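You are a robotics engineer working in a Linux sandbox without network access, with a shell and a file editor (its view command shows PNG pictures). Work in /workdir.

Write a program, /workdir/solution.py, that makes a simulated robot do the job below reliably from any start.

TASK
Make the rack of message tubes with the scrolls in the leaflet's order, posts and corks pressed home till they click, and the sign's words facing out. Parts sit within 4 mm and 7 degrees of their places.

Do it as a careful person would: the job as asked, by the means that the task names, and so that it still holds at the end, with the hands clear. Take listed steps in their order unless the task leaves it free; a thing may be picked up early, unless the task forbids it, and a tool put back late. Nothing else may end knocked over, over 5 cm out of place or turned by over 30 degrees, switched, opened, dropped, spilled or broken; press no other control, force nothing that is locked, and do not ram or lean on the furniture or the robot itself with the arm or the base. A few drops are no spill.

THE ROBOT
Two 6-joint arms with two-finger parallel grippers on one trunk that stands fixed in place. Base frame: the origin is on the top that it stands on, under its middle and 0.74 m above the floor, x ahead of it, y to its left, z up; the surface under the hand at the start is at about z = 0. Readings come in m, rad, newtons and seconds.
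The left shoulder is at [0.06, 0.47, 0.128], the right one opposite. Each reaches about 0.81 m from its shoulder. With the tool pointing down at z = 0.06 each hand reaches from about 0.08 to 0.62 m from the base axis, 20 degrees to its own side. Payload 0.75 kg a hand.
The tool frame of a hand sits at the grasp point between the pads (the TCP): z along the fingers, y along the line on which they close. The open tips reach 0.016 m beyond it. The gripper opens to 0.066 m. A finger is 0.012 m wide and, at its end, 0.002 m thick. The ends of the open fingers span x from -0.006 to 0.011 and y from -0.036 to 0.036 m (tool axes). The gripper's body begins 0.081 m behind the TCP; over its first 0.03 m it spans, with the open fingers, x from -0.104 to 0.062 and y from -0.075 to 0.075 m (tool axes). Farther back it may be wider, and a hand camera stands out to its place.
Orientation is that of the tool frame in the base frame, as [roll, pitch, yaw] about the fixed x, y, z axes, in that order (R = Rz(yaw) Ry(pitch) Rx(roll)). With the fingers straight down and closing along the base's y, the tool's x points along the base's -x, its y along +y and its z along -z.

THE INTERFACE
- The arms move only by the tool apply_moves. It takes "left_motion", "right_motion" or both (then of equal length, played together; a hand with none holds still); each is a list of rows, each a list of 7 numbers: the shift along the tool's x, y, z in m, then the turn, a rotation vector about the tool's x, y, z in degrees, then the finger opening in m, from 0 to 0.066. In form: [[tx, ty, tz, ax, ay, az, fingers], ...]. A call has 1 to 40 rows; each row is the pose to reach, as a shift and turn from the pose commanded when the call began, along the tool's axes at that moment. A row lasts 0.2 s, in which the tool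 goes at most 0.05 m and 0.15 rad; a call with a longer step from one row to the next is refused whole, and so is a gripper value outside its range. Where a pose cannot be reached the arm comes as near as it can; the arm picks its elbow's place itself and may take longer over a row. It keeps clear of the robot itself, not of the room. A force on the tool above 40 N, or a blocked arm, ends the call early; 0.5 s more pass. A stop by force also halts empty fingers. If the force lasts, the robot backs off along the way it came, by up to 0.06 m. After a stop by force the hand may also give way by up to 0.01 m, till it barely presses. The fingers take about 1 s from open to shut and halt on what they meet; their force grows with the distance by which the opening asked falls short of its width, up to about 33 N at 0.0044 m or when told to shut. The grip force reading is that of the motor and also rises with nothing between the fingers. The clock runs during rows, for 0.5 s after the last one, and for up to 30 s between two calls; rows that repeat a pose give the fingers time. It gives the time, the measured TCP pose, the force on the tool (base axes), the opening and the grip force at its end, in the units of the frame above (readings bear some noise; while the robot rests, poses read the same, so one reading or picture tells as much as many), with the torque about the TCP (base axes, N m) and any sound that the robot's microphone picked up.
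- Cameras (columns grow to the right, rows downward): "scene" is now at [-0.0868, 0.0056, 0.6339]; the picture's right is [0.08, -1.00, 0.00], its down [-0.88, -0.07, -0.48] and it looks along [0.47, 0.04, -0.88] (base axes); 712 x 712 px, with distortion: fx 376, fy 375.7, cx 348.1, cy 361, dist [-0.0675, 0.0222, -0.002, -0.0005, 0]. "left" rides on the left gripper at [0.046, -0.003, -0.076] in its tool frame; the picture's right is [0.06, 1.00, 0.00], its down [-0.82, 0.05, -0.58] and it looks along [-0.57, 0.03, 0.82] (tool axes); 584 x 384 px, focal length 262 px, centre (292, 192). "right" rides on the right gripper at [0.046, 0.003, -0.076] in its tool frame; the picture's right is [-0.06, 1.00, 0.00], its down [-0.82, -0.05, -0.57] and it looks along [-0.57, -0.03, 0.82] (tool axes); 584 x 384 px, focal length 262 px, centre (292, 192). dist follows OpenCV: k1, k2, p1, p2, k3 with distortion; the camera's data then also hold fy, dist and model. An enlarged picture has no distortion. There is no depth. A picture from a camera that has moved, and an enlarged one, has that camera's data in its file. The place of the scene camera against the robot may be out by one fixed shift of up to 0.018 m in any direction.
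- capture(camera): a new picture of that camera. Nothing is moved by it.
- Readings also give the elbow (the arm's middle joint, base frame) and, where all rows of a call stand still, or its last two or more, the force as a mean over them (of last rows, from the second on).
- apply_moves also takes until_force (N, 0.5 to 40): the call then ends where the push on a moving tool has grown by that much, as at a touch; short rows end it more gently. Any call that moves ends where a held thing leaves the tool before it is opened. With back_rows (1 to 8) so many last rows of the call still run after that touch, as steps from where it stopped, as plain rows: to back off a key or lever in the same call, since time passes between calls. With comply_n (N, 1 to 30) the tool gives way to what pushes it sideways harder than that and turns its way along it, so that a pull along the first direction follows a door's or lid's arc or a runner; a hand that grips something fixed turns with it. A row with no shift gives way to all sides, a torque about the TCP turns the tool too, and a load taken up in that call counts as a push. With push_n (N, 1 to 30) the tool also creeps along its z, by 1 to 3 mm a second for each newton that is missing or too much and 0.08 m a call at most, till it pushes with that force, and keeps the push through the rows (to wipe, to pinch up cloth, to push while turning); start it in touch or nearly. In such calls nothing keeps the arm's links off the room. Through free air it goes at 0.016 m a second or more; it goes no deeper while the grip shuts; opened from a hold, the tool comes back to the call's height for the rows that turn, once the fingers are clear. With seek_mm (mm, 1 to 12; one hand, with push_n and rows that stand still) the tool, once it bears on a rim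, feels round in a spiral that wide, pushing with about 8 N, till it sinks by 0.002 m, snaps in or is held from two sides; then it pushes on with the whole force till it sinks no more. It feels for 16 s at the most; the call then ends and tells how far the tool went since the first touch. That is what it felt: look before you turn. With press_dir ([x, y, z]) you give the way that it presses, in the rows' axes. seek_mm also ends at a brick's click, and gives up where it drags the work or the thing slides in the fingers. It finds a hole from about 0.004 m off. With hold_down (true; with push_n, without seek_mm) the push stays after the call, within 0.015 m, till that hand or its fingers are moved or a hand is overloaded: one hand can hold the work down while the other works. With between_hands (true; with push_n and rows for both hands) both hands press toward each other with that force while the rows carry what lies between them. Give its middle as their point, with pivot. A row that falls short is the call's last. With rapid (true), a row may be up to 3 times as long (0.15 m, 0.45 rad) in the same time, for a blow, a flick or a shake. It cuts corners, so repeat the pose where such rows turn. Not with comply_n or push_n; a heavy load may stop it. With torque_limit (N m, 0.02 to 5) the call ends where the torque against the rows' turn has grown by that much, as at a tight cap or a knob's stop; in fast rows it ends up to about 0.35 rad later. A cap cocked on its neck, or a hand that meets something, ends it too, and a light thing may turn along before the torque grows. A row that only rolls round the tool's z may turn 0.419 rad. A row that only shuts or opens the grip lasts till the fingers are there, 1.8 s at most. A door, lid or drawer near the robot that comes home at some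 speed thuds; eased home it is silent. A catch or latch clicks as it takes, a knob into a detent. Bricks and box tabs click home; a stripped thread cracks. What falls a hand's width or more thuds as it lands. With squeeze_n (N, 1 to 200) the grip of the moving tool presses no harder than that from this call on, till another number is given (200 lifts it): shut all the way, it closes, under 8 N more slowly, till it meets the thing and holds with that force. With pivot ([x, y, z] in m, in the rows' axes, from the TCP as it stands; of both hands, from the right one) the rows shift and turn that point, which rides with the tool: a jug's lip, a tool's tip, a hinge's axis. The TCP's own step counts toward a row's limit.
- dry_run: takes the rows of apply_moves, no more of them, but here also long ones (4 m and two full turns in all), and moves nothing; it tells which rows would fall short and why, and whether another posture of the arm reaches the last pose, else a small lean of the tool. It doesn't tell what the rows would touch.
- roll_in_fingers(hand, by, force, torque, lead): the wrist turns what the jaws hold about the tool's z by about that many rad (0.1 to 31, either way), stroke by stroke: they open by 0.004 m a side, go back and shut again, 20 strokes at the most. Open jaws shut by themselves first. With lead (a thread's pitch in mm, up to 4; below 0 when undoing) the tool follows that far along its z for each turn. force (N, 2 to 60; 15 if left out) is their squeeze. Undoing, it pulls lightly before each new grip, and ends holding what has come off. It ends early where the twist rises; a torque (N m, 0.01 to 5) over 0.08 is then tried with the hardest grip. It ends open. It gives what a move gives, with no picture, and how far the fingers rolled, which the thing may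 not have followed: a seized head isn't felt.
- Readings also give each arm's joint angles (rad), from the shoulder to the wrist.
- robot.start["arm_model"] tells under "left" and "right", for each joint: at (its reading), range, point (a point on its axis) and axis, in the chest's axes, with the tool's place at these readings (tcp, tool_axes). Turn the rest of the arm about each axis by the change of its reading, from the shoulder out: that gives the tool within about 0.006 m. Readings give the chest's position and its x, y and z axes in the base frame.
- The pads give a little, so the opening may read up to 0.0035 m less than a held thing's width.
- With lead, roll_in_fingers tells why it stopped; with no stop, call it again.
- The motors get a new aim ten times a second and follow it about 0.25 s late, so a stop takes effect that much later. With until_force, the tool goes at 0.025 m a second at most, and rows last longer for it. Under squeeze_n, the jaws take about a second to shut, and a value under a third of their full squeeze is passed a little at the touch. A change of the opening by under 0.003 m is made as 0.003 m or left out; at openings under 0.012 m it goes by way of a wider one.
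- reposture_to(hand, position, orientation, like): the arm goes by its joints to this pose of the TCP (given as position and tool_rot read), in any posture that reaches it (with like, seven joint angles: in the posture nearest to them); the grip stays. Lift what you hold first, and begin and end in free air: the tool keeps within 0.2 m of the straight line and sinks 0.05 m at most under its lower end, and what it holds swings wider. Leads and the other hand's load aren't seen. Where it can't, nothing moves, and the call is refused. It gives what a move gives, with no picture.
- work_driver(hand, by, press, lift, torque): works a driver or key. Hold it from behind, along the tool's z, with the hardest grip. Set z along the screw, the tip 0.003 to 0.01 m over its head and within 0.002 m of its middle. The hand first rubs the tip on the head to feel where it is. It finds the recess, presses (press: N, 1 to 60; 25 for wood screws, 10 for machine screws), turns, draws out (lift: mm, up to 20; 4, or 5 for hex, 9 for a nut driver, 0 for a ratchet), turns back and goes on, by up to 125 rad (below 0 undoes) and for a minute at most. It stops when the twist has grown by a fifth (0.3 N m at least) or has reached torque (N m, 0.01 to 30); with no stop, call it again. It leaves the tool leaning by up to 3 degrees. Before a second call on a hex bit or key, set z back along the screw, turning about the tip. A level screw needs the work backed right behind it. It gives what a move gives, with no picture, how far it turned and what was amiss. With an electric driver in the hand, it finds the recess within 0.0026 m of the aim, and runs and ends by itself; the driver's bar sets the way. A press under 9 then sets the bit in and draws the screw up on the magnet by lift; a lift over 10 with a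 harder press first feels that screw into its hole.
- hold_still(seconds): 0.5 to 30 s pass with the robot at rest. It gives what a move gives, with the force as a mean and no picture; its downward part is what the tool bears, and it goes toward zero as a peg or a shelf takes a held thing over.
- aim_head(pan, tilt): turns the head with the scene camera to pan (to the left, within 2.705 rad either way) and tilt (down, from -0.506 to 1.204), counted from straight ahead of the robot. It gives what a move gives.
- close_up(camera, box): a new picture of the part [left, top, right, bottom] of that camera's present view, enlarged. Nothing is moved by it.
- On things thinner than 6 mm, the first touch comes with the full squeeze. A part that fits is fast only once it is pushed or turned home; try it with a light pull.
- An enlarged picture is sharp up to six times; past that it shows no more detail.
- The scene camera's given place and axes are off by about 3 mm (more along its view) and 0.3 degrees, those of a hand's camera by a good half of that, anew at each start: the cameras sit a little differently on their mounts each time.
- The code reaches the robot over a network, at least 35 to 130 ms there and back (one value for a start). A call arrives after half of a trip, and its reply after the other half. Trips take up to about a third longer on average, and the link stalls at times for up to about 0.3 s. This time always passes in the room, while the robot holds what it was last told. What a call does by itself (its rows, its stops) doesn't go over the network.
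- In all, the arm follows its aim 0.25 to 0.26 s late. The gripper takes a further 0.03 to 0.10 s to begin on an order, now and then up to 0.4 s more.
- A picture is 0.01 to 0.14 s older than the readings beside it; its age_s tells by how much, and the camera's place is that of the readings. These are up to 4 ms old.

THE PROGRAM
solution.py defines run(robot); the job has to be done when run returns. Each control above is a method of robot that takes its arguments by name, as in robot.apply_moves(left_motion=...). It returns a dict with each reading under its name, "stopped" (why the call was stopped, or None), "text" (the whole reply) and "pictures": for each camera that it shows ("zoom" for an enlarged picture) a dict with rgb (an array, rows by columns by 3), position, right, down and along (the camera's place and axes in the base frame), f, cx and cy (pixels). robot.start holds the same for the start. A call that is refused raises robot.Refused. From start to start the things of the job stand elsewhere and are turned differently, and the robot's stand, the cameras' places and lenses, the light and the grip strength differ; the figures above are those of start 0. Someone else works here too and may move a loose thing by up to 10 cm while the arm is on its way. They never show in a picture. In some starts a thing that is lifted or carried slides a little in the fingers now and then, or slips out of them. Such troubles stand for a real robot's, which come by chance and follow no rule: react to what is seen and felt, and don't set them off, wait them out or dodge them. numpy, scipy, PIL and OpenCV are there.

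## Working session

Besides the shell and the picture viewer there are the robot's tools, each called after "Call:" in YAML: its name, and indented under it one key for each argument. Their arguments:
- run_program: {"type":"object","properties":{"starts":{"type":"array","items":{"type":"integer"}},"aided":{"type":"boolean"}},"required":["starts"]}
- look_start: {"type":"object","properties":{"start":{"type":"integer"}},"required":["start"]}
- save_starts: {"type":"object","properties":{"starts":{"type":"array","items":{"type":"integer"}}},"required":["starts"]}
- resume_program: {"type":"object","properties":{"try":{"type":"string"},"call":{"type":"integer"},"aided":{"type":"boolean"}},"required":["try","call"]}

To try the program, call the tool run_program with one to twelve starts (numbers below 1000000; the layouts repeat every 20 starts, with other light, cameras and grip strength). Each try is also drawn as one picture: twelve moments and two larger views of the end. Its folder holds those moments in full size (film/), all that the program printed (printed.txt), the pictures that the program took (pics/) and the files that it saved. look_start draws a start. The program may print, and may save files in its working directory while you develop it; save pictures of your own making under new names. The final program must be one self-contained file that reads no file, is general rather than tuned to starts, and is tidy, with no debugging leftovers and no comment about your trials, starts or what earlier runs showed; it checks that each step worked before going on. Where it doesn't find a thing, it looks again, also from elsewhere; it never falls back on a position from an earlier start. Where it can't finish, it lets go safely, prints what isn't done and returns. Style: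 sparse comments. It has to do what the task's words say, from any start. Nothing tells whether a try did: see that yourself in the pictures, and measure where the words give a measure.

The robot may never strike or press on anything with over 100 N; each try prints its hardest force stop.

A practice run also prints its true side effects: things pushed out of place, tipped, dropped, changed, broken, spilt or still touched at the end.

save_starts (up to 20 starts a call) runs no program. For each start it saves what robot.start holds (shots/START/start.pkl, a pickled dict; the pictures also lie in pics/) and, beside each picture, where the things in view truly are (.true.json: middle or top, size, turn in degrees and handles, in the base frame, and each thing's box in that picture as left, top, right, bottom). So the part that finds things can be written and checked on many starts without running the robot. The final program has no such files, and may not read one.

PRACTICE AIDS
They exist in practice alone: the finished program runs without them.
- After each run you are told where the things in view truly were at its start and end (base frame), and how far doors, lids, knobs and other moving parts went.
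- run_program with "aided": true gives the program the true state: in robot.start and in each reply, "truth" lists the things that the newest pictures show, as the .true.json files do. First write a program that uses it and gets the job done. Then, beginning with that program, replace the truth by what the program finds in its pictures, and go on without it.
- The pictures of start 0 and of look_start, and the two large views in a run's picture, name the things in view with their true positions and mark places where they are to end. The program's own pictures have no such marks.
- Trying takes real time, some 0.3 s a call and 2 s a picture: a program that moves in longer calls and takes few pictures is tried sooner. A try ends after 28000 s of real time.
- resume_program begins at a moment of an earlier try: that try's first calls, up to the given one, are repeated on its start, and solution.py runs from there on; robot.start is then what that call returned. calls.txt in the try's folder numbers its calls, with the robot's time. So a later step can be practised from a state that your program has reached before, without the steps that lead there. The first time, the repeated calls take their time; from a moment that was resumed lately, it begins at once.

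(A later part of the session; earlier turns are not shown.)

```bash
cd /workdir; cat src/c_view.py src/d_find.py
```

```text
# ---------------------------------------------------------------- pictures

def stated_pose(picture):
    u, _, v = np.linalg.svd(np.c_[picture['right'], picture['down'], picture['along']])
    return frame(picture['position'], u @ v)


def stitch(pictures, f):
    """Joins enlarged pictures of one camera into one."""
    centres = np.array([[p['cx'], p['cy']] for p in pictures])
    sizes = np.array([p['rgb'].shape[1::-1] for p in pictures])
    scales = np.array([[f / p['f']] for p in pictures])
    lo, hi = (-centres * scales).min(0), ((sizes - centres) * scales).max(0)
    total = 0
    for p, centre, size, k in zip(pictures, centres, sizes, scales[:, 0]):
        ramps = [np.minimum(np.arange(n), np.arange(n)[::-1]) for n in size[::-1]]
        w = np.minimum.outer(*ramps).astype('f4')[..., None]
        M = np.c_[np.eye(2) * k, -lo - 0.5 - k * (centre - 0.5)]
        total = total + cv2.warpAffine(np.dstack([p['rgb'] * w, w]), M, tuple((hi - lo).astype(int)))
    rgb = (total[..., :3] / (total[..., 3:] + 1e-3) + 0.5).astype('u1')
    return dict(pictures[0], f=f, cx=-lo[0], cy=-lo[1], rgb=rgb)


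def summit(score, weight):
    """Sub-sample offset from the middle, and height, of the best peak of each row."""
    inner = score[:, 1:-1]
    peaks = (inner >= score[:, :-2]) & (inner >= score[:, 2:])
    i = np.argmax(inner * peaks * weight[1:-1], 1) + 1
    a, b, c = (score[np.arange(len(score)), i + k] for k in (-1, 0, 1))
    shift = np.clip(0.5 * (a - c) / np.minimum(a - 2 * b + c, -1e-9), -0.5, 0.5)
    return i + shift - score.shape[1] // 2, b * (b >= a) * (b >= c)


class View:
    def __init__(self, picture, pose):
        self.pose, self.f, self.rgb = pose, picture['f'], picture['rgb']
        self.centre = np.array([picture['cx'], picture['cy']]) - 0.5
        self.size = np.array(self.rgb.shape[1::-1])
        self.image = cv2.GaussianBlur(self.rgb.astype('f4'), (0, 0), 0.7)
        log = np.log(self.image + 8)
        self.grey = log.mean(2)
        self.warmth = log[..., 0] - log[..., 2]
        self.green = log[..., 1] - (log[..., 0] + log[..., 2]) / 2
        self.teal = np.clip((log[..., 1:].mean(2) - log[..., 0] - 0.15) / 0.2, 0, 1)
        self.free = cv2.erode((self.rgb.max(2) > 0).astype('f4'), np.ones((3, 3)))
        self.tones, self.likeness = None, {}

    @property
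    def eye(self):
        return self.pose[:3, 3]

    def project(self, points, pose=None):
        pose = self.pose if pose is None else pose
        d = (points - pose[:3, 3]) @ pose[:3, :3]
        return d[..., :2] / np.maximum(d[..., 2:], 1e-3) * self.f + self.centre

    def rays(self, uv):
        return np.concatenate([(uv - self.centre) / self.f, np.ones(uv.shape[:-1] + (1,))], -1) @ self.pose[:3, :3].T

    def on_level(self, uv, z):
        d = self.rays(uv)
        return self.eye + d * ((z - self.eye[2]) / np.minimum(d[..., 2:], -1e-3))

    def sample(self, image, uv):
        flat = np.clip(uv.reshape(-1, 2), -10, 1e4).astype('f4')
        padded = np.pad(flat, ((0, 1024 - len(flat) % 1024), (0, 0))).reshape(-1, 1024, 2)
        out = cv2.remap(image, padded, None, cv2.INTER_LINEAR, borderMode=cv2.BORDER_CONSTANT)
        return out.reshape((-1,) + image.shape[2:])[:len(flat)].reshape(uv.shape[:-1] + image.shape[2:])

    def blot(self, mask, points):
        """Clears the outline of the points in the mask."""
        points = points[(points - self.eye) @ self.pose[:3, 2] > 0.01]
        if len(points) > 2:
            cv2.fillConvexPoly(mask, cv2.convexHull(self.project(points).astype('i4')), 0)

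    def unmasked(self):
        view = copy.copy(self)
        view.free = np.pad(np.ones_like(self.free)[1:-1, 1:-1], 1)
        return view

    def sees(self, points):
        return self.sample(self.free, self.project(points)) > 0.9

    def across(self, edges):
        """Each edge's pixel, its tangent and normal there, and the pixels to a millimetre along it."""
        uv = self.project(edges[:, :3])
        t = self.project(edges[:, :3] + edges[:, 3:] * 1e-3) - uv
        return uv, unit(t), unit(t)[:, ::-1] * [1, -1], norm(t, axis=1)

    def profiles(self, edges, reach, colour=None):
        """The steps in colour along a line across each edge; also the lines' offsets, middles and normals."""
        uv, t, n, _ = self.across(edges)
        step = max(1, reach / 20)
        s = np.arange(-int(reach / step) - 2, int(reach / step) + 3) * step
        line = uv[:, None] + s[:, None] * n[:, None]
        p = sum(self.sample(self.image, line + k * t[:, None]) for k in (-1.5, 0, 1.5)) / 3
        d = (p[:, 2:] - p[:, :-2]) / (p.mean((1, 2), keepdims=True) + 10)
        if colour is None:
            grey = d.mean(2, keepdims=True)
            score = np.hypot(1.4 * grey[..., 0], 2.5 * norm(d - grey, axis=2))
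        else:
            score = d @ colour
        free = self.sample(self.free, line) > 0.9
        return score * (free[:, 2:] & free[:, :-2]), s[1:-1], uv, n

    def find_edges(self, edges, reach, colour=None):
        """The strength, pixel and normal of the best step in colour near each edge."""
        score, s, uv, n = self.profiles(edges, reach, colour)
        shift, strength = summit(score, np.exp(-0.5 * (s / reach) ** 2))
        return strength, uv + n * (shift * (s[1] - s[0]))[:, None], n

    def find_grid(self, reach):
        """Points of the mat's lines, their pixels, and normals scaled to millimetres."""
        uv, t, n, along = self.across(GRID)
        wide = abs(((self.project(GRID[:, :3] + GRID[:, [4, 3, 5]] * 1e-3) - uv) * n).sum(1))
        clean = cv2.erode(self.teal * self.free, np.ones((5, 5)))
        keep = (self.sample(clean, uv) > 0.9) & (wide > 0.55) & (wide < 8)
        P, uv, t, n, along, wide = (a[keep] for a in (GRID[:, :3], uv, t, n, along, wide))
        s = np.arange(-15, 16) * 0.4
        line = uv[:, None] + s[:, None] * (n * wide[:, None])[:, None]
        p = sum(self.sample(self.grey, line + k * (t * along[:, None])[:, None]) for k in np.linspace(-3, 3, 5)) / 5
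        p = (p[:, 2:] + p[:, 1:-1] + p[:, :-2]) / 3
        ridge = p[:, 4:-4] - np.maximum(p[:, 8:], p[:, :-8]) / 2 - (p[:, 8:] + p[:, :-8]) / 4
        shift, height = summit(ridge, np.exp(-0.5 * (s[5:-5] / reach) ** 2))
        ok = height > 0.004
        return P[ok], (uv + n * (shift * 0.4 * wide)[:, None])[ok], (n / wide[:, None])[ok]

    def shows_mat(self, points, things):
        Q = self.eye + (points - self.eye) * (MAT_TOP - self.eye[2]) / (points[:, 2:] - self.eye[2])
        return (abs(Q[:, :2]) < MAT_HALF).all(1) & ~hidden_by(things, self.eye, Q, 0)

    def mat_border(self, things):
        """The edges of the mat's visible part, all with the mat on the same hand."""
        edges = [rectangle(0, 0, *MAT_HALF, MAT_TOP, 0.006)]
        edges += [placed(t.pose, rectangle(0, 0, *t.solids[0][0], z, 0.004))
                  for t in things if t.kind not in ROUND for z in (0, t.length)]
        edges = np.vstack(edges)
        aside = unit(np.cross(edges[:, 3:], self.eye - edges[:, :3])) * 0.0005
        a, b = (self.shows_mat(edges[:, :3] + k * aside, things) for k in (1, -1))
        edges[a, 3:] *= -1
        return edges[a != b]

    def match_mat(self, covariance, things):
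        """Moves the camera till the mat's colour lies where it should (cross-entropy search)."""
        uv = lattice(np.arange(4, self.size[0], 10), np.arange(4, self.size[1], 10))
        uv = uv[self.free[uv[:, 1], uv[:, 0]] > 0.5]
        label, rays = self.teal[uv[:, 1], uv[:, 0]] * 2 - 1, self.rays(uv)
        random = np.random.default_rng(0)
        mean, spread, prior = np.zeros(6), covariance, inv(covariance)

        def cells(xy):
            return xy[..., ::-1] / 0.004 + [300, 200]

        for _ in range(7):
            eye = self.eye + mean[:3]
            expected = np.zeros((400, 600), 'f4')
            patches = [(lattice([-1, 1], [-1, 1]) * MAT_HALF, 2)]
            for P in (carry(t.pose, t.corners()) for t in things):
                patches.append(((eye + (P - eye) * (MAT_TOP - eye[2]) / np.minimum(P[:, 2:] - eye[2], -0.02))[:, :2], 0))
            for xy, value in patches:
                cv2.fillConvexPoly(expected, cv2.convexHull((cells(xy) * 8).astype('i4')), value, 8, 3)
            X = random.multivariate_normal(mean, spread, 300)
            X[0] = mean
            D, p = rays @ np.swapaxes(rot(X[:, 3:]), 1, 2), self.eye + X[:, :3]
            Q = p[:, None, :2] + D[..., :2] * ((MAT_TOP - p[:, 2:]) / np.minimum(D[..., 2], -1e-3))[..., None]
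            agree = (self.sample(cv2.GaussianBlur(expected, (0, 0), 1), cells(Q)) * label).sum(1)
            best = X[np.argsort(0.5 * ((X @ prior) * X).sum(1) - agree / 4)[:25]]
            mean, spread = best.mean(0), 1.5 * np.cov(best.T) + 0.08 * spread
        self.pose = nudged(self.pose, mean)

    def locate(self, covariance, things, border_reaches=(8, 4, 3), search=False):
        """Finds the camera's pose from the mat; gives the fit's information, or None if it is poor."""
        start, prior = self.pose, inv(covariance)
        if search:
            self.match_mat(covariance, things)
        x = offset(self.pose, start)

        def misfit(x):
            return ((self.project(P, nudged(start, x)) - q) * n).sum(1)

        for reach in border_reaches:
            edges = self.mat_border(things)
            strength, q, n = self.find_edges(edges, reach, np.array([-1, 0.5, 0.5]))
            P, q, n = (a[strength > 0.06] for a in (edges[:, :3], q, n))
            x, _ = solve(misfit, prior, reach / 2, x)
            self.pose = nudged(start, x)
        for reach in (2.5, 1.5, 1, 1):
            P, q, n = self.find_grid(reach)
            x, info = solve(misfit, prior, reach / 2, x)
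            self.pose = nudged(start, x)
        if len(P) > 80 and np.mean(abs(misfit(x)) < 0.5) > 0.84:
            return info
        self.pose = start
        return None


def mat_grid():
    xs, ys = (np.arange(1 - n, n) * GRID_PITCH for n in np.round(MAT_HALF / GRID_PITCH))
    along_y = lattice(xs, ys[:-1] + GRID_PITCH / 2, [MAT_TOP], [0], [1], [0])
    along_x = lattice(xs[:-1] + GRID_PITCH / 2, ys, [MAT_TOP], [1], [0], [0])
    return np.vstack([along_y, along_x])


GRID = mat_grid()


# ---------------------------------------------------------------- finding things

WHITE = ('tube', 'post')
PLATE_STAND, HOLE_FLOOR, LEAFLET_LEAN = 0.008, 0.003, 0.525
LEAST_SCORE, SURE_SCORE = 0.5, 1.05


def ramp(value, low, high):
    return np.clip((value - low) / (high - low), 0, 1)


def tones(view):
    """The picture's colours with the camera's cast taken out: the mat is near (-0.7, 0.3), the table (0.3, 0)."""
    if view.tones is None:
        c, g = (cv2.GaussianBlur(a, (0, 0), 1.2) for a in (view.warmth, view.green))
        lit = (view.free > 0.5) & (view.grey > np.log(45)) & (view.image.max(2) < 248)
        mat = lit & (view.teal > 0.9)
        cold, teal = (np.median(a[mat]) if mat.sum() > 500 else usual for a, usual in ((c, -0.75), (g, 0.3)))
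        wood = lit & (c > cold + 0.85)
        warm = np.median(c[wood]) if wood.sum() > 3000 else cold + 1.12
        view.tones = np.dstack([(c - warm) / (warm - cold) + 0.3, g - teal + 0.3]).astype('f4')
    return view.tones


def likeness(view, kind, hue=None):
    """How much each pixel has the colour of such a thing, from 0 to 1."""
    c, g = np.moveaxis(tones(view), 2, 0)
    glare = 0.14 * ramp(view.image[..., 0], 225, 252) + 0.04 * ramp(view.image[..., 1], 235, 252)
    if kind == 'tube':
        like = ramp(c, -0.58, -0.48) * ramp(c + glare, 0.25, 0.17) * ramp(g, 0.3, 0.22) * ramp(view.grey, 3.9, 4.3)
    elif kind == 'post':
        like = ramp(c, -0.3, -0.2) * ramp(c + glare, 0.23, 0.16) * ramp(view.grey, 4.2, 4.7)
    elif kind == 'cork':
        like = ramp(c, 0.33, 0.43) * ramp(g, 0.16, 0.08) * ramp(g, -0.25, -0.15)
    elif kind == 'sign':
        like = ramp(g, -0.15, -0.3) * ramp(c, -0.1, 0.05)
    elif kind == 'scroll':
        like = ramp(np.hypot(c - hue[0], g - hue[1]), 0.3, 0.15)
    else:
        like = ramp(c, 0.0, 0.2) * ramp(g, -0.3, -0.15)
    return (like * view.free).astype('f4')


def resting(kind):
    """The ways in which a thing can rest, as turns and the height of its middle over the floor."""
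    thing = Thing(kind, np.eye(4))
    half = thing.length / 2
    if kind in ROUND:
        ways = [(np.eye(3), half)] + [(turn(0, np.pi), half)] * (kind == 'cork')
        return ways + [(turn(2, a * DEG) @ turn(1, np.pi / 2), thing.radius) for a in range(0, 360, 15)]
    yaws = [turn(2, a * DEG) for a in range(-90, 90, 6)]
    return [(R, half + PLATE_STAND * (kind == 'plate')) for R in yaws]


def probes(view, thing, R, middles):
    """Pixels on and just beside a thing for each place of its middle."""
    if thing.kind not in ROUND:
        (hx, hy), h = thing.solids[0][0], thing.length / 2
        on = lattice([-0.8 * hx, 0.8 * hx], np.linspace(-0.92, 0.92, 7) * hy, [h] if hx > 0.01 else [0, 0.7 * h])
        off = np.vstack([lattice([hx + 0.005], np.linspace(-0.9, 0.9, 5) * hy, [h + 0.003]),
                         lattice([-hx - 0.005], np.linspace(-0.9, 0.9, 5) * hy, [-h - 0.005]),
                         lattice([-0.5 * hx, 0.5 * hx], [-hy - 0.009, hy + 0.009], [0])])
        return (view.project(middles[:, None] + P @ R.T) for P in (on, off))
    rays = unit(middles - view.eye)[:, None]
    axis = R[:, 2]
    side = unit(np.cross(rays, axis + 1e-4))
    ahead = np.cross(side, rays)
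    low, high = {'post': (-0.025, 0.015), 'cork': (-0.002, 0.0105)}.get(thing.kind, np.array([-0.5, 0.5]) * thing.length)
    spine = middles[:, None] + np.linspace(low, high, 6 if thing.kind != 'cork' else 2)[:, None] * axis
    cap = thing.radius * abs(rays @ axis)[..., None] * ahead
    ends = np.concatenate([spine[:, :1] - 0.6 * cap, spine[:, -1:] + 0.6 * cap], 1)
    on = [spine + k * thing.radius * side for k in (-0.65, 0, 0.65)] + [ends]
    off = [spine + k * (thing.radius + 0.004) * side for k in (-1, 1)]
    beyond = middles[:, None] + np.array([[-0.5], [0.5]]) * thing.length * axis + np.array([[-1], [1]]) * (cap + 0.004 * ahead)
    off += [beyond + k * thing.radius * side for k in (-0.4, 0.4)]
    return (view.project(np.concatenate(P, 1)) for P in (on, off))


def colour_score(views, thing, R, middles):
    """How much more of the thing's colour lies within its outline than around it."""
    total, weight = 0, 1e-6
    for view in views:
        like, clear = view.likeness[thing.kind, thing.hue]
        on, off = probes(view, thing, R, middles)
        seen = view.sample(clear, on).mean(1)
        inside = view.sample(like, on).mean(1) / (seen + 1e-6)
        around = view.sample(like, off).mean(1) / np.maximum(view.sample(clear, off).mean(1), 0.5)
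        w = seen ** 2 * (1 if view is views[0] else np.clip(0.2 / norm(middles - view.eye, axis=1), 0, 0.8) ** 2)
        total, weight = total + w * (inside - 0.7 * around), weight + w
    return total / np.maximum(weight, 0.3)


def map_likeness(view, kind, hue, known):
    """Keeps the likeness with the view, leaving out the known things that are of such a colour."""
    clear = view.free.copy()
    for thing in known:
        if thing.kind in ('leaflet', kind) or (thing.kind in WHITE) == (kind in WHITE):
            view.blot(clear, carry(thing.pose, thing.corners()))
    view.likeness[kind, hue] = likeness(view, kind, hue) * clear, clear


def guesses(views, kind, hue, area, count):
    """Groups of rival poses of rest, within the area (two corners), whose outline holds the thing's colour."""
    thing, view = Thing(kind, np.eye(4), hue), views[0]
    like = view.likeness[kind, hue][0]
    xy = lattice(*(np.arange(lo, hi, 0.003 if kind in ROUND else 0.004) for lo, hi in zip(*area)))
    outside = (abs(xy) - MAT_HALF).max(1)
    size = int(2.2 * min(thing.radius, 0.007) * view.f / norm(np.r_[xy.mean(0), 0] - view.eye)) + 1
    near = cv2.blur(like, (size, size))
    found = []
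    for R, height in resting(kind):
        middles = np.c_[xy, floor_at(xy) + height]
        upright = abs(R[2, 2]) > 0.5
        if kind in ROUND and upright:
            middles = middles[(outside < 0) | (outside > 0.6 * thing.radius)]
        spot = [0, 0, 0.012 - height] if kind == 'tube' and upright else R @ [0.8 * thing.radius * (kind == 'plate'), 0, 0]
        middles = middles[view.sample(near, view.project(middles + spot)) > 0.3]
        if len(middles):
            middles = middles[np.argsort(-colour_score(views[:1], thing, R, middles))[:count * (60 if upright else 12)]]
            found += [(score, R, m) for score, m in zip(colour_score(views, thing, R, middles), middles) if score > 0.2]
    if not found:
        return
    _, turns, middles = (np.array(a) for a in zip(*sorted(found, key=lambda f: -f[0])))
    axes = turns[:, :, 2 if kind in ROUND else 1]
    sight = unit(middles - view.eye)
    left = np.ones(len(middles), bool)
    while left.any():
        lead = left.argmax()
        apart = np.cross(middles - middles[lead], sight[lead])
        lengthwise = unit(np.cross(axes[lead], sight[lead]))
        sideways = norm(apart - np.outer(apart @ lengthwise, lengthwise), axis=1)
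        group = left & (sideways < 0.014) & (norm(apart, axis=1) < max(0.018, 0.45 * thing.length))
        left &= ~group
        poses = []
        while group.any() and len(poses) < {'cork': 7, 'tube': 4, 'post': 3, 'scroll': 3}.get(kind, 1):
            i = group.argmax()
            group &= (abs(axes @ axes[i]) < 0.85) | (norm((middles - middles[i]) * [1, 1, 4], axis=1) > 0.025)
            poses.append(frame(middles[i], turns[i]) @ frame([0, 0, -thing.length / 2]))
        flip = {'base': frame(R=turn(2, np.pi)), 'post': frame([0, 0, POST_BODY], turn(0, np.pi)),
                'cork': frame([0, 0, thing.length], turn(0, np.pi))}.get(kind)
        poses += [pose @ flip for pose in poses if flip is not None]
        yield [Thing(kind, pose, hue) for pose in poses]


def visible_edges(view, thing, others):
    edges = thing.contour(view.eye)
    world = placed(thing.pose, edges)
    keep = view.sees(world[:, :3]) & (world[:, 2] > floor_at(world) - 0.002)
    near = [t for t in others if t is not thing
            and norm(np.cross(t.middle - view.eye, unit(thing.middle - view.eye))) < 0.2]
    return edges[keep & ~hidden_by(near, view.eye, world[:, :3])], len(edges)


def search_edges(thing, views, others, prior, reach):
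    """The nudge that lays most of the thing's edges on steps in colour (cross-entropy search)."""
    tables = []
    for view in views:
        edges = placed(thing.pose, visible_edges(view, thing, others)[0])
        score, s, uv, n = view.profiles(edges, reach * view.f / norm(thing.middle - view.eye))
        slope = ((view.project(edges[:, None, :3] + 1e-4 * np.eye(3)) - uv[:, None]) * n[:, None]).sum(2) / 1e-4
        J = np.c_[slope, np.cross(edges[:, :3] - thing.middle, slope)] / (s[1] - s[0])
        tables.append((view, (score / (score + 0.12)).astype('f4'), J))
    random = np.random.default_rng(0)
    mean = np.zeros(6)
    spread = inv(prior + weights([0.6 * reach] * 3, [0.6 * reach / norm(thing.corners().std(0))] * 3))
    for _ in range(5):
        X = random.multivariate_normal(mean, spread, 500)
        X[0] = mean
        gain = -0.5 * ((X @ prior) * X).sum(1)
        for view, score, J in tables:
            if len(J):
                where = np.dstack(np.broadcast_arrays(X @ J.T + score.shape[1] // 2, np.arange(len(J))))
                gain += 0.7 * view.sample(score, where).sum(1)
        best = X[np.argsort(-gain)[:12]]
        mean, spread = best[0], np.cov(best.T) + 0.05 * spread
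    return mean


def fit(thing, views, others, prior, reach):
    """Moves the thing by up to the reach, till its edges lie on those in the pictures."""
    centre = frame([0, 0, thing.length / 2])
    start = thing.pose @ centre
    if thing.kind in ROUND:
        prior = prior + 1e6 * np.outer(*[np.r_[0, 0, 0, thing.pose[:3, 2]]] * 2)
    x = search_edges(thing, views, others, prior, reach)
    thing.pose = nudged(start, x) @ inv(centre)

    def misfit(x):
        pose = nudged(start, x)
        return np.concatenate([((v.project(carry(pose, P)) - q) * n).sum(1) for v, P, q, n in found])

    for reach in (0.0012, 0.0007):
        found = []
        for view in views:
            edges, _ = visible_edges(view, thing, others)
            pixels = max(1.5, reach * view.f / norm(thing.middle - view.eye))
            strength, q, n = view.find_edges(placed(thing.pose, edges), pixels)
            ok = strength > 0.04
            found.append((view, edges[ok, :3] - centre[:3, 3], q[ok], n[ok] / pixels * ramp(strength[ok, None], -0.1, 0.2)))
        x, _ = solve(misfit, prior * 3, 0.45, x, 3)
        thing.pose = nudged(start, x) @ inv(centre)


def support(thing, views, others):
    """The share of the thing's edges that the pictures bear out."""
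    total = count = 0
    for view in views:
        edges, whole = visible_edges(view, thing, others)
        edges = placed(thing.pose, edges)
        near = max(0.8, 0.0004 * view.f / norm(thing.middle - view.eye))
        strength, q, n = view.find_edges(edges, 2.5 * near)
        miss = ((view.project(edges[:, :3]) - q) * n).sum(1)
        total += (ramp(strength, 0.03, 0.15) * np.exp(-0.5 * (miss / near) ** 2)).sum()
        count += len(edges) + 0.1 * (whole - len(edges))
    return total / max(count, 1)


def refit(thing, views, others, prior, reach):
    fit(thing, views, others, prior, reach)
    return support(thing, views, others)


def prior_about(thing, pivot, shifts, turns):
    """How freely the thing may shift along, and turn about, the axes of the pivot frame."""
    A = np.kron(np.eye(2), pivot[:3, :3].T)
    A[:3, 3:] = pivot[:3, :3].T @ np.cross(np.eye(3), pivot[:3, 3] - thing.middle).T
    return A.T @ weights(shifts, turns) @ A


def rest_prior(thing):
    """How freely a thing that rests on the table or the mat may differ from a guess."""
    to_rim = abs((abs(thing.middle[:2]) - MAT_HALF).max())
    lying = thing.kind in ROUND and abs(thing.pose[2, 2]) < 0.9
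    if lying and to_rim < thing.length / 2 + 0.012:
        return weights([0.01, 0.01, 0.005], [0.2] * 3)
    rise = 0.004 if thing.kind == 'plate' else 0.0007
    return weights([0.01, 0.01, rise], [0.005, 0.005, 0.3])


def witnesses(thing, views):
    """The first view, and the two others that show the thing best."""
    corners = carry(thing.pose, thing.corners())
    worth = [view.sees(corners).mean() ** 3 / norm(thing.middle - view.eye) for view in views[1:]]
    return views[:1] + [views[1 + i] for i in np.argsort(worth)[::-1][:2] if worth[i] > 1]


def appraise(thing, views, known):
    """Fits a guess and tells how well it is borne out in edges and colour."""
    views = witnesses(thing, views)
    reach = 0.008 if thing.kind in ROUND else 0.014
    fit(thing, views[:1], known, rest_prior(thing), reach)
    if len(views) > 1:
        fit(thing, views, known, rest_prior(thing), 0.005)
    thing.colour = colour_score(views, thing, thing.pose[:3, :3], thing.middle[None])[0]
    thing.edge = support(thing, views, known)
    afloat = thing.kind in ROUND and abs(carry(thing.pose, thing.corners())[:, 2].min() - floor_at(thing.middle)) > 0.006
    return thing.edge + 0.5 * thing.colour - 0.2 * (afloat and abs(thing.pose[2, 2]) > 0.9)


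def overlap(view, a, b):
    """The share of the smaller outline that two things have in common."""
    hulls = [cv2.convexHull(view.project(carry(t.pose, t.corners())).astype('f4')) for t in (a, b)]
    return cv2.intersectConvexConvex(*hulls)[0] / min(cv2.contourArea(h) for h in hulls)


def clash(view, a, b):
    sunk = distances(b.footprints(), carry(a.pose, a.corners())).min() < -0.003
    if b.kind not in ROUND and a.kind in ROUND:
        return sunk and not a.standing or a.kind == 'cork' and overlap(view, a, b) > 0.8
    return sunk or overlap(view, a, b) > (0.75 if a.kind == b.kind else 0.9)


def find(views, kind, count, area, known, hue=None):
    """The best borne out things of a kind beside the known ones, so many at the most."""
    for view in views:
        map_likeness(view, kind, hue, known)
    found, spare = [], 2
    for group in guesses(views, kind, hue, area, count):
        group = [t for t in group if not any(overlap(views[0], t, other) > 0.8 for other in found)]
        for thing in group:
            thing.score = appraise(thing, views, known)
        good = [t for t in group if t.score > LEAST_SCORE and not any(clash(views[0], t, other) for other in known)]
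        ranked, found = sorted(found + good, key=lambda t: -t.score), []
        for thing in ranked:
            if not any(clash(views[0], thing, other) for other in found):
                found.append(thing)
        spare -= bool(group) and (len(found) >= count or not good)
        if spare < 0 or len(found) >= count and found[count - 1].score > SURE_SCORE:
            break
    return found[:count]


def find_leaflet(view):
    """The leaflet leans back behind the mat; its foot is a white strip on the table."""
    xs, ys = np.arange(0.16, 0.32, 0.002), np.arange(-0.6, 0.6, 0.002)
    strip = view.project(lattice(xs, ys, [0]).reshape(len(xs), len(ys), 3))
    white = view.sample(ramp(abs(tones(view)[..., 0]), 0.2, 0.12), strip)
    half = SOLIDS['leaflet'][0][0][1]
    inside, around = (cv2.blur(white, (int(w / 0.001), 3)) for w in (half, half + 0.03))
    score = 2 * inside[4:] - around[4:] - 0.5 * inside[:-4]
    i, j = np.unravel_index(score.argmax(), score.shape)
    leaflet = Thing('leaflet', frame([xs[i + 2], ys[j], 0], turn(1, LEAFLET_LEAN)))
    fit(leaflet, [view], [], weights([0.01, 0.01, 0.002], [0.003, 0.03, 0.03]), 0.015)
    return leaflet if support(leaflet, [view], []) > 0.3 else None
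```

```bash
cd /workdir; cat src/e_arm.py src/f_plan.py
```

```text
# ---------------------------------------------------------------- the arms

UPPER_ARM, FOREARM, HAND, CRANK = 0.30594, 0.300, 0.1998, 0.1974
JOINT_LOW = np.array([-2.9, -1.7, 0.55, -1.35, 0.25, -2.9])
JOINT_HIGH = np.array([2.9, 1.15, 2.95, 1.35, 2.1, 2.9])
JOINT_STIFFNESS = np.array([43, 265, 227, 10, 37, 10.4])
# By how much a joint trails its aim: from friction, and for each metre of the hand's lever.
JOINT_FRICTION = np.array([3.7, 9.5, 6.1, 2.5, 4.9, 5.6]) * 1e-3
JOINT_SAG = np.array([0, 47, 22, 140, 48, 0]) * 1e-3
SHOULDER = np.eye(6)[1]
RUN_UP = np.array([7, 0, 0, 12, 0, 12]) * 1e-3
FINGER_TIP, WIDE_OPEN = 0.016, 0.066
GRIPPER_BODY = np.vstack([
    lattice(np.linspace(-0.032, 0.032, 5), np.linspace(-0.075, 0.075, 11), [-0.078]),
    lattice([-0.032, 0.032], np.linspace(-0.075, 0.075, 7), [-0.105]),
    lattice([0.046, 0.062], [-0.015, 0, 0.015], [-0.078, -0.100]),
    lattice(np.linspace(-0.104, -0.050, 4), [-0.024, 0, 0.024], [-0.088]),
    lattice([-0.115], [-0.024, 0, 0.024], [-0.110, -0.135]),
    lattice([-0.04, 0, 0.04], [-0.04, 0, 0.04], [-0.14, -0.18, -0.22])])
# Spread of the errors in the joint readings, the shoulder's place, and the camera's place and turn.
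CALIBRATION_PRIOR = weights([0.015] * 3, [0.05] * 3, [0.008] * 3, [0.002] * 3, [0.005] * 3)
VIEW_NOISE = inv(weights([0.0002] * 3, [0.0007] * 3))


def forward(q):
    waist = turn(2, q[..., 0])
    R = waist @ turn(1, q[..., 1] + q[..., 2])
    wrist = (waist @ turn(1, q[..., 1] + CRANK))[..., 2] * UPPER_ARM + R[..., 2] * FOREARM
    R = R @ turn(2, q[..., 3]) @ turn(1, q[..., 4]) @ turn(2, q[..., 5])
    return frame(wrist + R[..., 2] * HAND, R)


def inverse(T):
    w = T[..., :3, 3] - T[..., :3, 2] * HAND
    waist, out = np.arctan2(w[..., 1], w[..., 0]), norm(w[..., :2], axis=-1)
    bend = np.arccos(np.clip(((w ** 2).sum(-1) - UPPER_ARM ** 2 - FOREARM ** 2) / (2 * UPPER_ARM * FOREARM), -1, 1))
    upper = np.arctan2(out, w[..., 2]) - np.arctan2(FOREARM * np.sin(bend), UPPER_ARM + FOREARM * np.cos(bend))
    R = np.swapaxes(turn(2, waist) @ turn(1, upper + bend), -1, -2) @ T[..., :3, :3]
    return np.stack([waist, upper - CRANK, bend + CRANK, np.arctan2(R[..., 1, 2], R[..., 0, 2]),
                     np.arccos(np.clip(R[..., 2, 2], -1, 1)), np.arctan2(R[..., 2, 1], -R[..., 2, 0])], -1)


def jacobian(q, about):
    return offset(forward(q + np.eye(6) * 1e-5) @ frame(about), forward(q) @ frame(about)).T / 1e-5


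def lead(q, ways):
    """How far the aim runs ahead of joints that move the given ways (-1 to 1)."""
    sag = -JOINT_SAG * jacobian(q, [0, 0, -0.12])[2]
    return ways * (JOINT_FRICTION + 0.4 * abs(sag)) - sag


def pointing(azimuth, tilt=0.0, roll=0.0):
    return turn(2, azimuth) @ turn(1, np.pi - tilt) @ turn(2, roll)


def finger_points(opening, side):
    points = []
    for back in (0, 0.004, 0.009, 0.015, 0.022, 0.030, 0.040, 0.052, 0.066, 0.078):
        k = min(back / 0.066, 1)
        xs = np.linspace(-0.004 - 0.025 * k, 0.010 + 0.018 * k, 3 + int(3 * k))
        points.append(lattice(xs, side * (opening / 2 + np.array([0, 0.002 + 0.024 * k])), [FINGER_TIP - back]))
    return np.vstack(points)


def gripper_points(opening):
    """Points on the gripper's skin, and the room that each should keep."""
    points = np.vstack([finger_points(opening, -1), finger_points(opening, 1), GRIPPER_BODY])
    return points, np.clip((FINGER_TIP - points[:, 2]) * 0.06, 0, 0.012)


class Arm:
    def __init__(self, robot, side):
        self.robot, self.side, self.sign = robot, side, 1 if side == 'left' else -1
        self.stand = frame([0.06, 0.47 * self.sign, 0.128])
        self.origin = np.eye(4)
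        self.errors, self.covariance, self.views = np.zeros(15), inv(CALIBRATION_PRIOR), []
        self.opening, self.held, self.heard = WIDE_OPEN, None, ''
        self.read(robot.start)
        self.aim = self.joints
        self.mount = inv(self.stand @ forward(self.joints)) @ stated_pose(robot.start['pictures'][side])
        self.rest = inverse(frame([0.19, -0.02 * self.sign, 0.172], pointing(0)))

    def read(self, reply):
        self.heard += str(reply.get('heard') or '')
        R = Rotation.from_euler('xyz', reply[self.side + '_tool_rot']).as_matrix()
        self.joints = inverse(inv(self.stand) @ frame(reply[self.side + '_position'], R))
        self.width = reply[self.side + '_gripper_width']

    def tool(self, q, errors=None):
        errors = self.errors if errors is None else errors
        return frame(errors[6:9]) @ self.origin @ self.stand @ forward(q + errors[:6])

    def camera(self, q, errors):
        return self.tool(q, errors) @ frame(errors[9:12]) @ self.mount @ frame(R=rot(errors[12:]))

    def joints_for(self, T):
        return inverse(inv(frame(self.errors[6:9]) @ self.origin @ self.stand) @ T) - self.errors[:6]

    @property
    def pose(self):
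        return self.tool(self.joints)

    @property
    def shoulder(self):
        return (self.origin @ self.stand)[:3, 3]

    @property
    def lost(self):
        """Whether the fingers have shut on nothing where they held a thing."""
        return self.held is not None and self.width < 1.1 * self.held.radius

    def reset(self):
        """Goes to the resting pose, after which the commanded pose is known."""
        T = self.stand @ forward(self.rest)
        self.read(self.robot.reposture_to(hand=self.side, position=T[:3, 3].tolist(),
                                          orientation=Rotation.from_matrix(T[:3, :3]).as_euler('xyz').tolist()))
        self.aim = self.rest

    def play(self, aims, **options):
        """One row for each set of joints."""
        for first in range(0, len(aims), 40):
            chunk = np.array(aims[first:first + 40])
            steps = offset(inv(forward(self.aim)) @ forward(chunk), np.eye(4))
            rows = np.c_[steps[:, :3], steps[:, 3:] / DEG, np.full(len(chunk), self.opening)]
            reply = self.robot.apply_moves(**{self.side + '_motion': rows.tolist()}, **options)
            self.read(reply)
            self.aim = self.joints if reply['stopped'] else chunk[-1]
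            if reply['stopped']:
                raise Setback(reply['stopped'])

    def sweep(self, vias, step=0.035):
        """Moves the aim through the sets of joints, in rows no longer than the step."""
        aims, last = [], self.aim
        for q in vias:
            poses = forward(np.linspace(last, q, 9))
            travel = offset(poses[1:], poses[:-1])
            n = 8 * max(norm(travel[:, :3], axis=1).max() / step, norm(travel[:, 3:], axis=1).max() / 0.13)
            aims += list(np.linspace(last, q, int(n) + 2)[1:])
            last = q
        self.play(aims)

    def follow(self, path, step):
        """Takes the joints along the path, with the aim leading each by its slack."""
        aims, ways = [], np.zeros(6)
        for a, b in zip(path, path[1:]):
            before, ways = ways, np.clip(ways + (b - a) / 0.004, -1, 1)
            aims += [a + lead(a, ways)] * (not aims or bool(abs(ways - before).max() > 0.7)) + [b + lead(b, ways)]
        self.sweep(aims, step)

    def line(self, goal, step=0.012):
        change = offset(goal, self.pose)
        n = int(max(norm(change[:3]) / step, norm(change[3:]) / 0.08)) + 1
        path = self.joints_for(nudged(self.pose, np.outer(np.arange(n + 1) / n, change)))
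        if abs(np.diff(path, axis=0)).max() > 0.5:
            raise Setback('the %s arm has no straight way there' % self.side)
        self.follow(path, 2 * step)

    def peck(self, goal, run_up=1.0):
        """Rises and comes down on the goal. Joints stick in small steps, so the idle ones take a run-up."""
        top, half, near, end = self.joints_for(lifted(goal, np.array([0.011, 0.007, 0.0035, 0])))
        start = top - np.where(end < top, -1, 1) * RUN_UP * run_up
        up = self.joints_for(lifted(self.pose, max(0.001, goal[2, 3] + 0.010 - self.pose[2, 3])))
        self.follow([self.joints, up, start, half, half, near, end], 0.03)

    def error(self, goal, about):
        return offset(goal @ frame(about), self.pose @ frame(about))

    def motion(self, about):
        """How a point of the tool shifts and turns with each joint."""
        return np.kron(np.eye(2), self.origin[:3, :3]) @ jacobian(self.joints + self.errors[:6], about)

    @property
    def push(self):
        """The downward force that the shoulder has beyond its friction."""
        beyond = (self.aim - self.joints - lead(self.joints, 1))[1]
        return beyond * JOINT_STIFFNESS[1] / norm(forward(self.joints)[:2, 3])

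    def sink(self, goal, about, force=4.0):
        """Lowers the tool by the shoulder; gives how far above the goal it was held up."""
        for _ in range(25):
            left = -self.error(goal, about)[2]
            if left < 0.0006 or self.push > force:
                break
            slack = max(0, (self.joints + lead(self.joints, 0.8) - self.aim)[1])
            self.play([self.aim + SHOULDER * (slack - min(0.8 * left + 0.0002, 0.004) / self.motion(about)[2, 1])])
        return left

    def bear(self, force, about, track):
        """Has a point of the tool push down with that force, on the upright through the track pose."""
        q = self.joints_for(lifted(track, -self.error(track, about)[2]))
        self.sweep([q + lead(q, SHOULDER) - force * self.motion(about)[2] / JOINT_STIFFNESS], 0.008)

    def grip(self, opening, **options):
        self.opening = opening
        self.play([self.aim], **options)

    def mask(self, view, body=False):
        parts = [finger_points(self.width + 0.002, side) for side in (-1, 1)] + [GRIPPER_BODY] * body
        clear = np.ones_like(view.free)
        for points in parts:
            view.blot(clear, carry(self.pose, points))
        view.free = view.free * cv2.erode(clear, np.ones((7, 7)))

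    def look(self, things):
        """A picture by the hand's camera; where it shows the mat well, it also refines the calibration."""
        picture = self.robot.capture(camera=self.side)['pictures'][self.side]
        q = self.joints = inverse(inv(self.stand) @ stated_pose(picture) @ inv(self.mount))
        view = View(picture, self.camera(q, self.errors))
        self.mask(view)
        J = np.stack([offset(self.camera(q, self.errors + e * 1e-5), view.pose) for e in np.eye(15)], 1) / 1e-5
        spread = J @ self.covariance @ J.T + 9 * VIEW_NOISE
        unsure = np.trace(spread[3:, 3:]) > 0.012 ** 2
        info = view.locate(spread, things, (8, 4, 3) if unsure else (), search=unsure)
        view.located = info is not None
        if view.located:
            self.views.append((q, view.pose, np.linalg.cholesky(inv(inv(info + np.eye(6)) + VIEW_NOISE))))
            self.calibrate()
        view.pose = self.camera(q, self.errors)
        return view

    def calibrate(self):
        q, seen, root = (np.array(a) for a in zip(*self.views))

        def misfit(errors):
            return np.einsum('ni,nij->nj', offset(self.camera(q, errors), seen), root).ravel()

        for scale in (300.0, 20.0, 4.0):
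            self.errors, info = solve(misfit, CALIBRATION_PRIOR / scale ** 2, scale, self.errors, 2)
        self.covariance = inv(info * scale ** 2 + CALIBRATION_PRIOR)


# ---------------------------------------------------------------- planning

# The height on a thing that is gripped, and the tool's z at which that point lies.
GRIP_POINT = {'post': (0.029, 0.008), 'tube': (0.074, 0.007), 'cork': (0.0165, 0.0115), 'scroll': (0.059, 0.009),
              'plate': (0.003, 0.0125), 'sign': (0.027, 0.0135)}
OPENING = {'post': 0.028, 'tube': 0.034, 'cork': 0.035, 'scroll': 0.024, 'plate': 0.056, 'sign': 0.0125}
PAD_X = 0.003
PITCHES = np.array([-180, -150, -135, -120, -90, -55, -45, -35, -25, -12, 0, 12, 22, 32, 42, 52, 60, 90, 120, 135, 150]) * DEG
TRANSFER_COST = 2.5


def holds_for(kind):
    """Poses of a thing in the tool frame; at pitch 0 the fingers point at its top."""
    height, depth = GRIP_POINT[kind]
    if kind in ROUND:
        shallow = max(depth, FINGER_TIP - 0.35 * SOLIDS[kind][0][0] - 0.001)
        grips = [(shallow if abs(p) > 0.5 else depth, turn(1, np.pi + p)) for p in PITCHES]
    else:
        grips = [(depth, turn(1, np.pi + p) @ turn(2, s * np.pi / 2)) for p in PITCHES[7:14] for s in (1, -1)]
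    return np.array([frame([PAD_X, 0, z], R) @ frame([0, 0, -height]) for z, R in grips])


def pokes_for(kind):
    """Poses of a thing in the tool frame that have the lowest corner of the shut fingers on its top."""
    turns = holds_for(kind)[:, :3, :3]
    turns = turns[turns[:, 2, 2] < -0.8]
    tips = lattice([PAD_X], [0], [FINGER_TIP]) - np.outer(np.sign(turns[:, 0, 2].round(3)), [0.005, 0, 0])
    return frame(tips, turns) @ frame([0, 0, -SOLIDS[kind][-1][2]])


def spins(kind, pose):
    """The poses that look the same as this one."""
    if kind not in ROUND:
        return pose @ frame(R=turn(2, np.array([0, np.pi] if kind == 'plate' else [0])))
    if abs(pose[2, 2]) > 0.9:
        return pose @ frame(R=turn(2, np.arange(36) * 10 * DEG))
    level = unit(np.cross(UP, pose[:3, 2]))
    flat = frame(pose[:3, 3], np.c_[np.cross(level, pose[:3, 2]), level, pose[:3, 2]])
    return flat @ frame(R=turn(2, np.add.outer([0, 180], [0, -12, 12, -25, 25]).ravel() * DEG))


def reachable(q):
    return ((q > JOINT_LOW) & (q < JOINT_HIGH)).all(-1)


def end_on(holds):
    """The cost of holds in which the hand's camera looks along the thing, and so can't tell where its foot is."""
    return 4 * np.exp(-(norm(np.cross(holds[:, :3, 2], [-0.48, 0, 0.88]), axis=1) / 0.3) ** 2)


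class Space:
    """What the grippers must keep off, and the height that clears the parts."""

    def __init__(self, things, fixed):
        self.footprints = fixed + [row for t in things for row in t.footprints()]
        self.clear = 0.022 + max([0.06] + [row[-1] for t in things if t.kind != 'leaflet' for row in t.footprints()])

    def hover(self, tools, lowest=1.0):
        """Raises the tool poses till the fingers and the lowest point of their load clear the parts."""
        return lifted(tools, np.maximum(self.clear - np.minimum(lowest, tools[..., 2, 3] - 0.018), 0.02))

    def rate(self, arms, thing, pose, holds, care=1.0):
        """For each arm and hold, the cost of coming straight down to the thing at that pose, and the best tool pose."""
        tools = spins(thing.kind, pose) @ inv(holds)[:, None]
        hovers = self.hover(tools, carry(pose, thing.corners())[:, 2].min())
        cost = []
        for arm in arms:
            q, above = arm.joints_for(tools), arm.joints_for(hovers)
            ok = reachable(q) & reachable(above) & (abs(q - above).max(-1) < 1.2) & (tools[..., 2, 2] < -0.45)
            strain = 0.6 * q[..., 3] ** 2 + 0.04 * q[..., 5] ** 2 + np.exp((JOINT_LOW[2] - above[..., 2]) / 0.12)
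            cost.append(np.where(ok, strain + 2 * care * (1 + tools[..., 2, 2]), np.inf))
        cost = np.array(cost)
        ok = np.isfinite(cost).any(0)
        if ok.any():
            points, margin = gripper_points(OPENING[thing.kind])
            P = carry(tools[ok], points)
            room = (distances(self.footprints, P) - margin).min(1)
            ground = (distances([(0, 0, 0, *MAT_HALF, 0, MAT_TOP), (0, 0, 0, 9, 9, 0, 0)], P) - margin).min(1)
            cost[:, ok] += np.exp(np.minimum(1.2 - room / 0.003 + 2 * (room < 0.001), 9)) + np.exp(np.minimum(-ground / 0.001, 9))
            cost[:, ok] += np.where((room > -0.002) & (ground > -0.0015), 0, np.inf)
        return cost.min(-1), tools[np.arange(len(holds)), cost.argmin(-1)]

    def spots(self, count):
        """Free places well apart, in the scene camera's sight."""
        xy = lattice(np.arange(-0.22, 0.03, 0.01), np.arange(-0.37, 0.375, 0.01))
        low, high = (distances(self.footprints, np.c_[xy, np.full(len(xy), z)]) for z in (0.0, 0.05))
        worth = np.minimum(low, 0.05) + np.minimum(high, 0.06) - 0.03 * abs(xy[:, 1]) - 0.02 * (floor_at(xy) == 0)
        free = (low > 0.024) & (abs((abs(xy) - MAT_HALF).max(1)) > 0.028)
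        found = []
        while free.any() and len(found) < count:
            i = np.argmax(np.where(free, worth, -1))
            found.append((np.r_[xy[i], floor_at(xy[i])], min(low[i], abs((abs(xy[i]) - MAT_HALF).max()))))
            free &= norm(xy - xy[i], axis=1) > 0.075
        return found

    def resting_poses(self, thing, upright):
        """Poses in which the thing may be put down for a while: on its foot, or else in the other ways."""
        spots = self.spots(12)
        if upright:
            return [frame(p) for p, _ in spots] if thing.kind != 'scroll' else []
        roomy = [p for p, room in spots if room > thing.length / 2 + 0.012][:4]
        lying = [frame(p + thing.radius * UP, turn(2, a * DEG) @ turn(1, np.pi / 2)) @ frame([0, 0, -thing.length / 2])
                 for p in roomy for a in range(0, 360, 60)]
        if thing.kind == 'cork':
            return [frame(p + thing.length * UP, turn(0, np.pi)) for p in roomy] + lying
        return lying

    def route(self, arm, goal):
        """Joint vias from the arm's aim to the goal that keep the gripper and its load off the things."""
        points, margin = gripper_points(max(arm.opening, 0.03))
        if arm.held:
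            load = carry(arm.held.seat, arm.held.corners())
            points, margin = np.vstack([points, load]), np.r_[margin, np.zeros(len(load))]
        best = None
        for up, inward in ((0, 0), (0.02, 0), (0.04, 0.03), (0.06, 0.07), (0.08, 0.12), (0.10, 0.2)):
            between = np.linspace(arm.aim, goal, 5)[1:-1]
            T = arm.tool(between)
            vias = arm.joints_for(frame(up * UP + inward * unit((arm.shoulder - T[:, :3, 3]) * [1, 1, 0])) @ T)
            vias = [between[1]] if not up else list(vias[reachable(vias) & (abs(vias - between).max(1) < 1.2)])
            path = np.vstack([np.linspace(a, b, 8) for a, b in zip([arm.aim] + vias, vias + [goal])])[2:-2]
            room = (distances(self.footprints, carry(lifted(arm.tool(path), -0.008), points)) - margin).min()
            if best is None or room > best[0] + 0.002:
                best = room, vias + [goal]
            if room > 0.008:
                break
        return best[1]


def plan(site, things, goal, care=1.0, regrip=False):
    """The first move on the cheapest way of one of the things to the goal, or with no goal onto its foot at a free spot.

    Gives the cost, the thing, the arm, the hold and the pose to take it to.
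    """
    first, arms = things[0], site.arms
    holds = holds_for(first.kind)
    if first.bearer in arms:
        holds = np.vstack([holds, first.seat[None]])
        picks = np.full((1, len(arms), len(holds)), np.inf)
        picks[0, arms.index(first.bearer), -1] = 0
    else:
        picks = np.array([site.space(t).rate(arms, t, t.pose, holds)[0] for t in things])
    space = site.space(*things[:len(things) == 1])
    later = site.space(first.bearer in arms and first, ahead=True)
    ends = [goal] if goal is not None else later.resting_poses(first, True)
    poses, costs = [], []
    for stage in range(3 if first.kind in ROUND and np.isfinite(picks).any() else 1):
        more = ends if stage == 0 else later.resting_poses(first, stage == 1)
        poses += more
        costs += [space.rate(arms, first, pose, holds, care if stage == 0 else 1.0)[0] for pose in more]
        table = np.array(costs).reshape(-1, len(arms), len(holds))
        if goal is not None and first.kind in ROUND:
            table[0] += end_on(holds)
            table[0, :, -1] += 20 * regrip
        to_go = np.where(np.arange(len(poses)) < len(ends), 0, np.inf)
        for _ in range(4):
            onward = table + to_go[:, None, None]
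            via = TRANSFER_COST + (table + onward.min(0, initial=np.inf)).min((1, 2))
            to_go = np.minimum(to_go, via)
        total = picks + onward.min(0, initial=np.inf)
        if total.min() < picks.min() + (stage + 1) * (TRANSFER_COST + 1.5 * stage):
            break
    if not np.isfinite(total).any():
        return np.inf, None, None, None, None
    t, a, h = np.unravel_index(total.argmin(), total.shape)
    return total.min(), things[t], arms[a], holds[h], poses[onward[:, a, h].argmin()]
```

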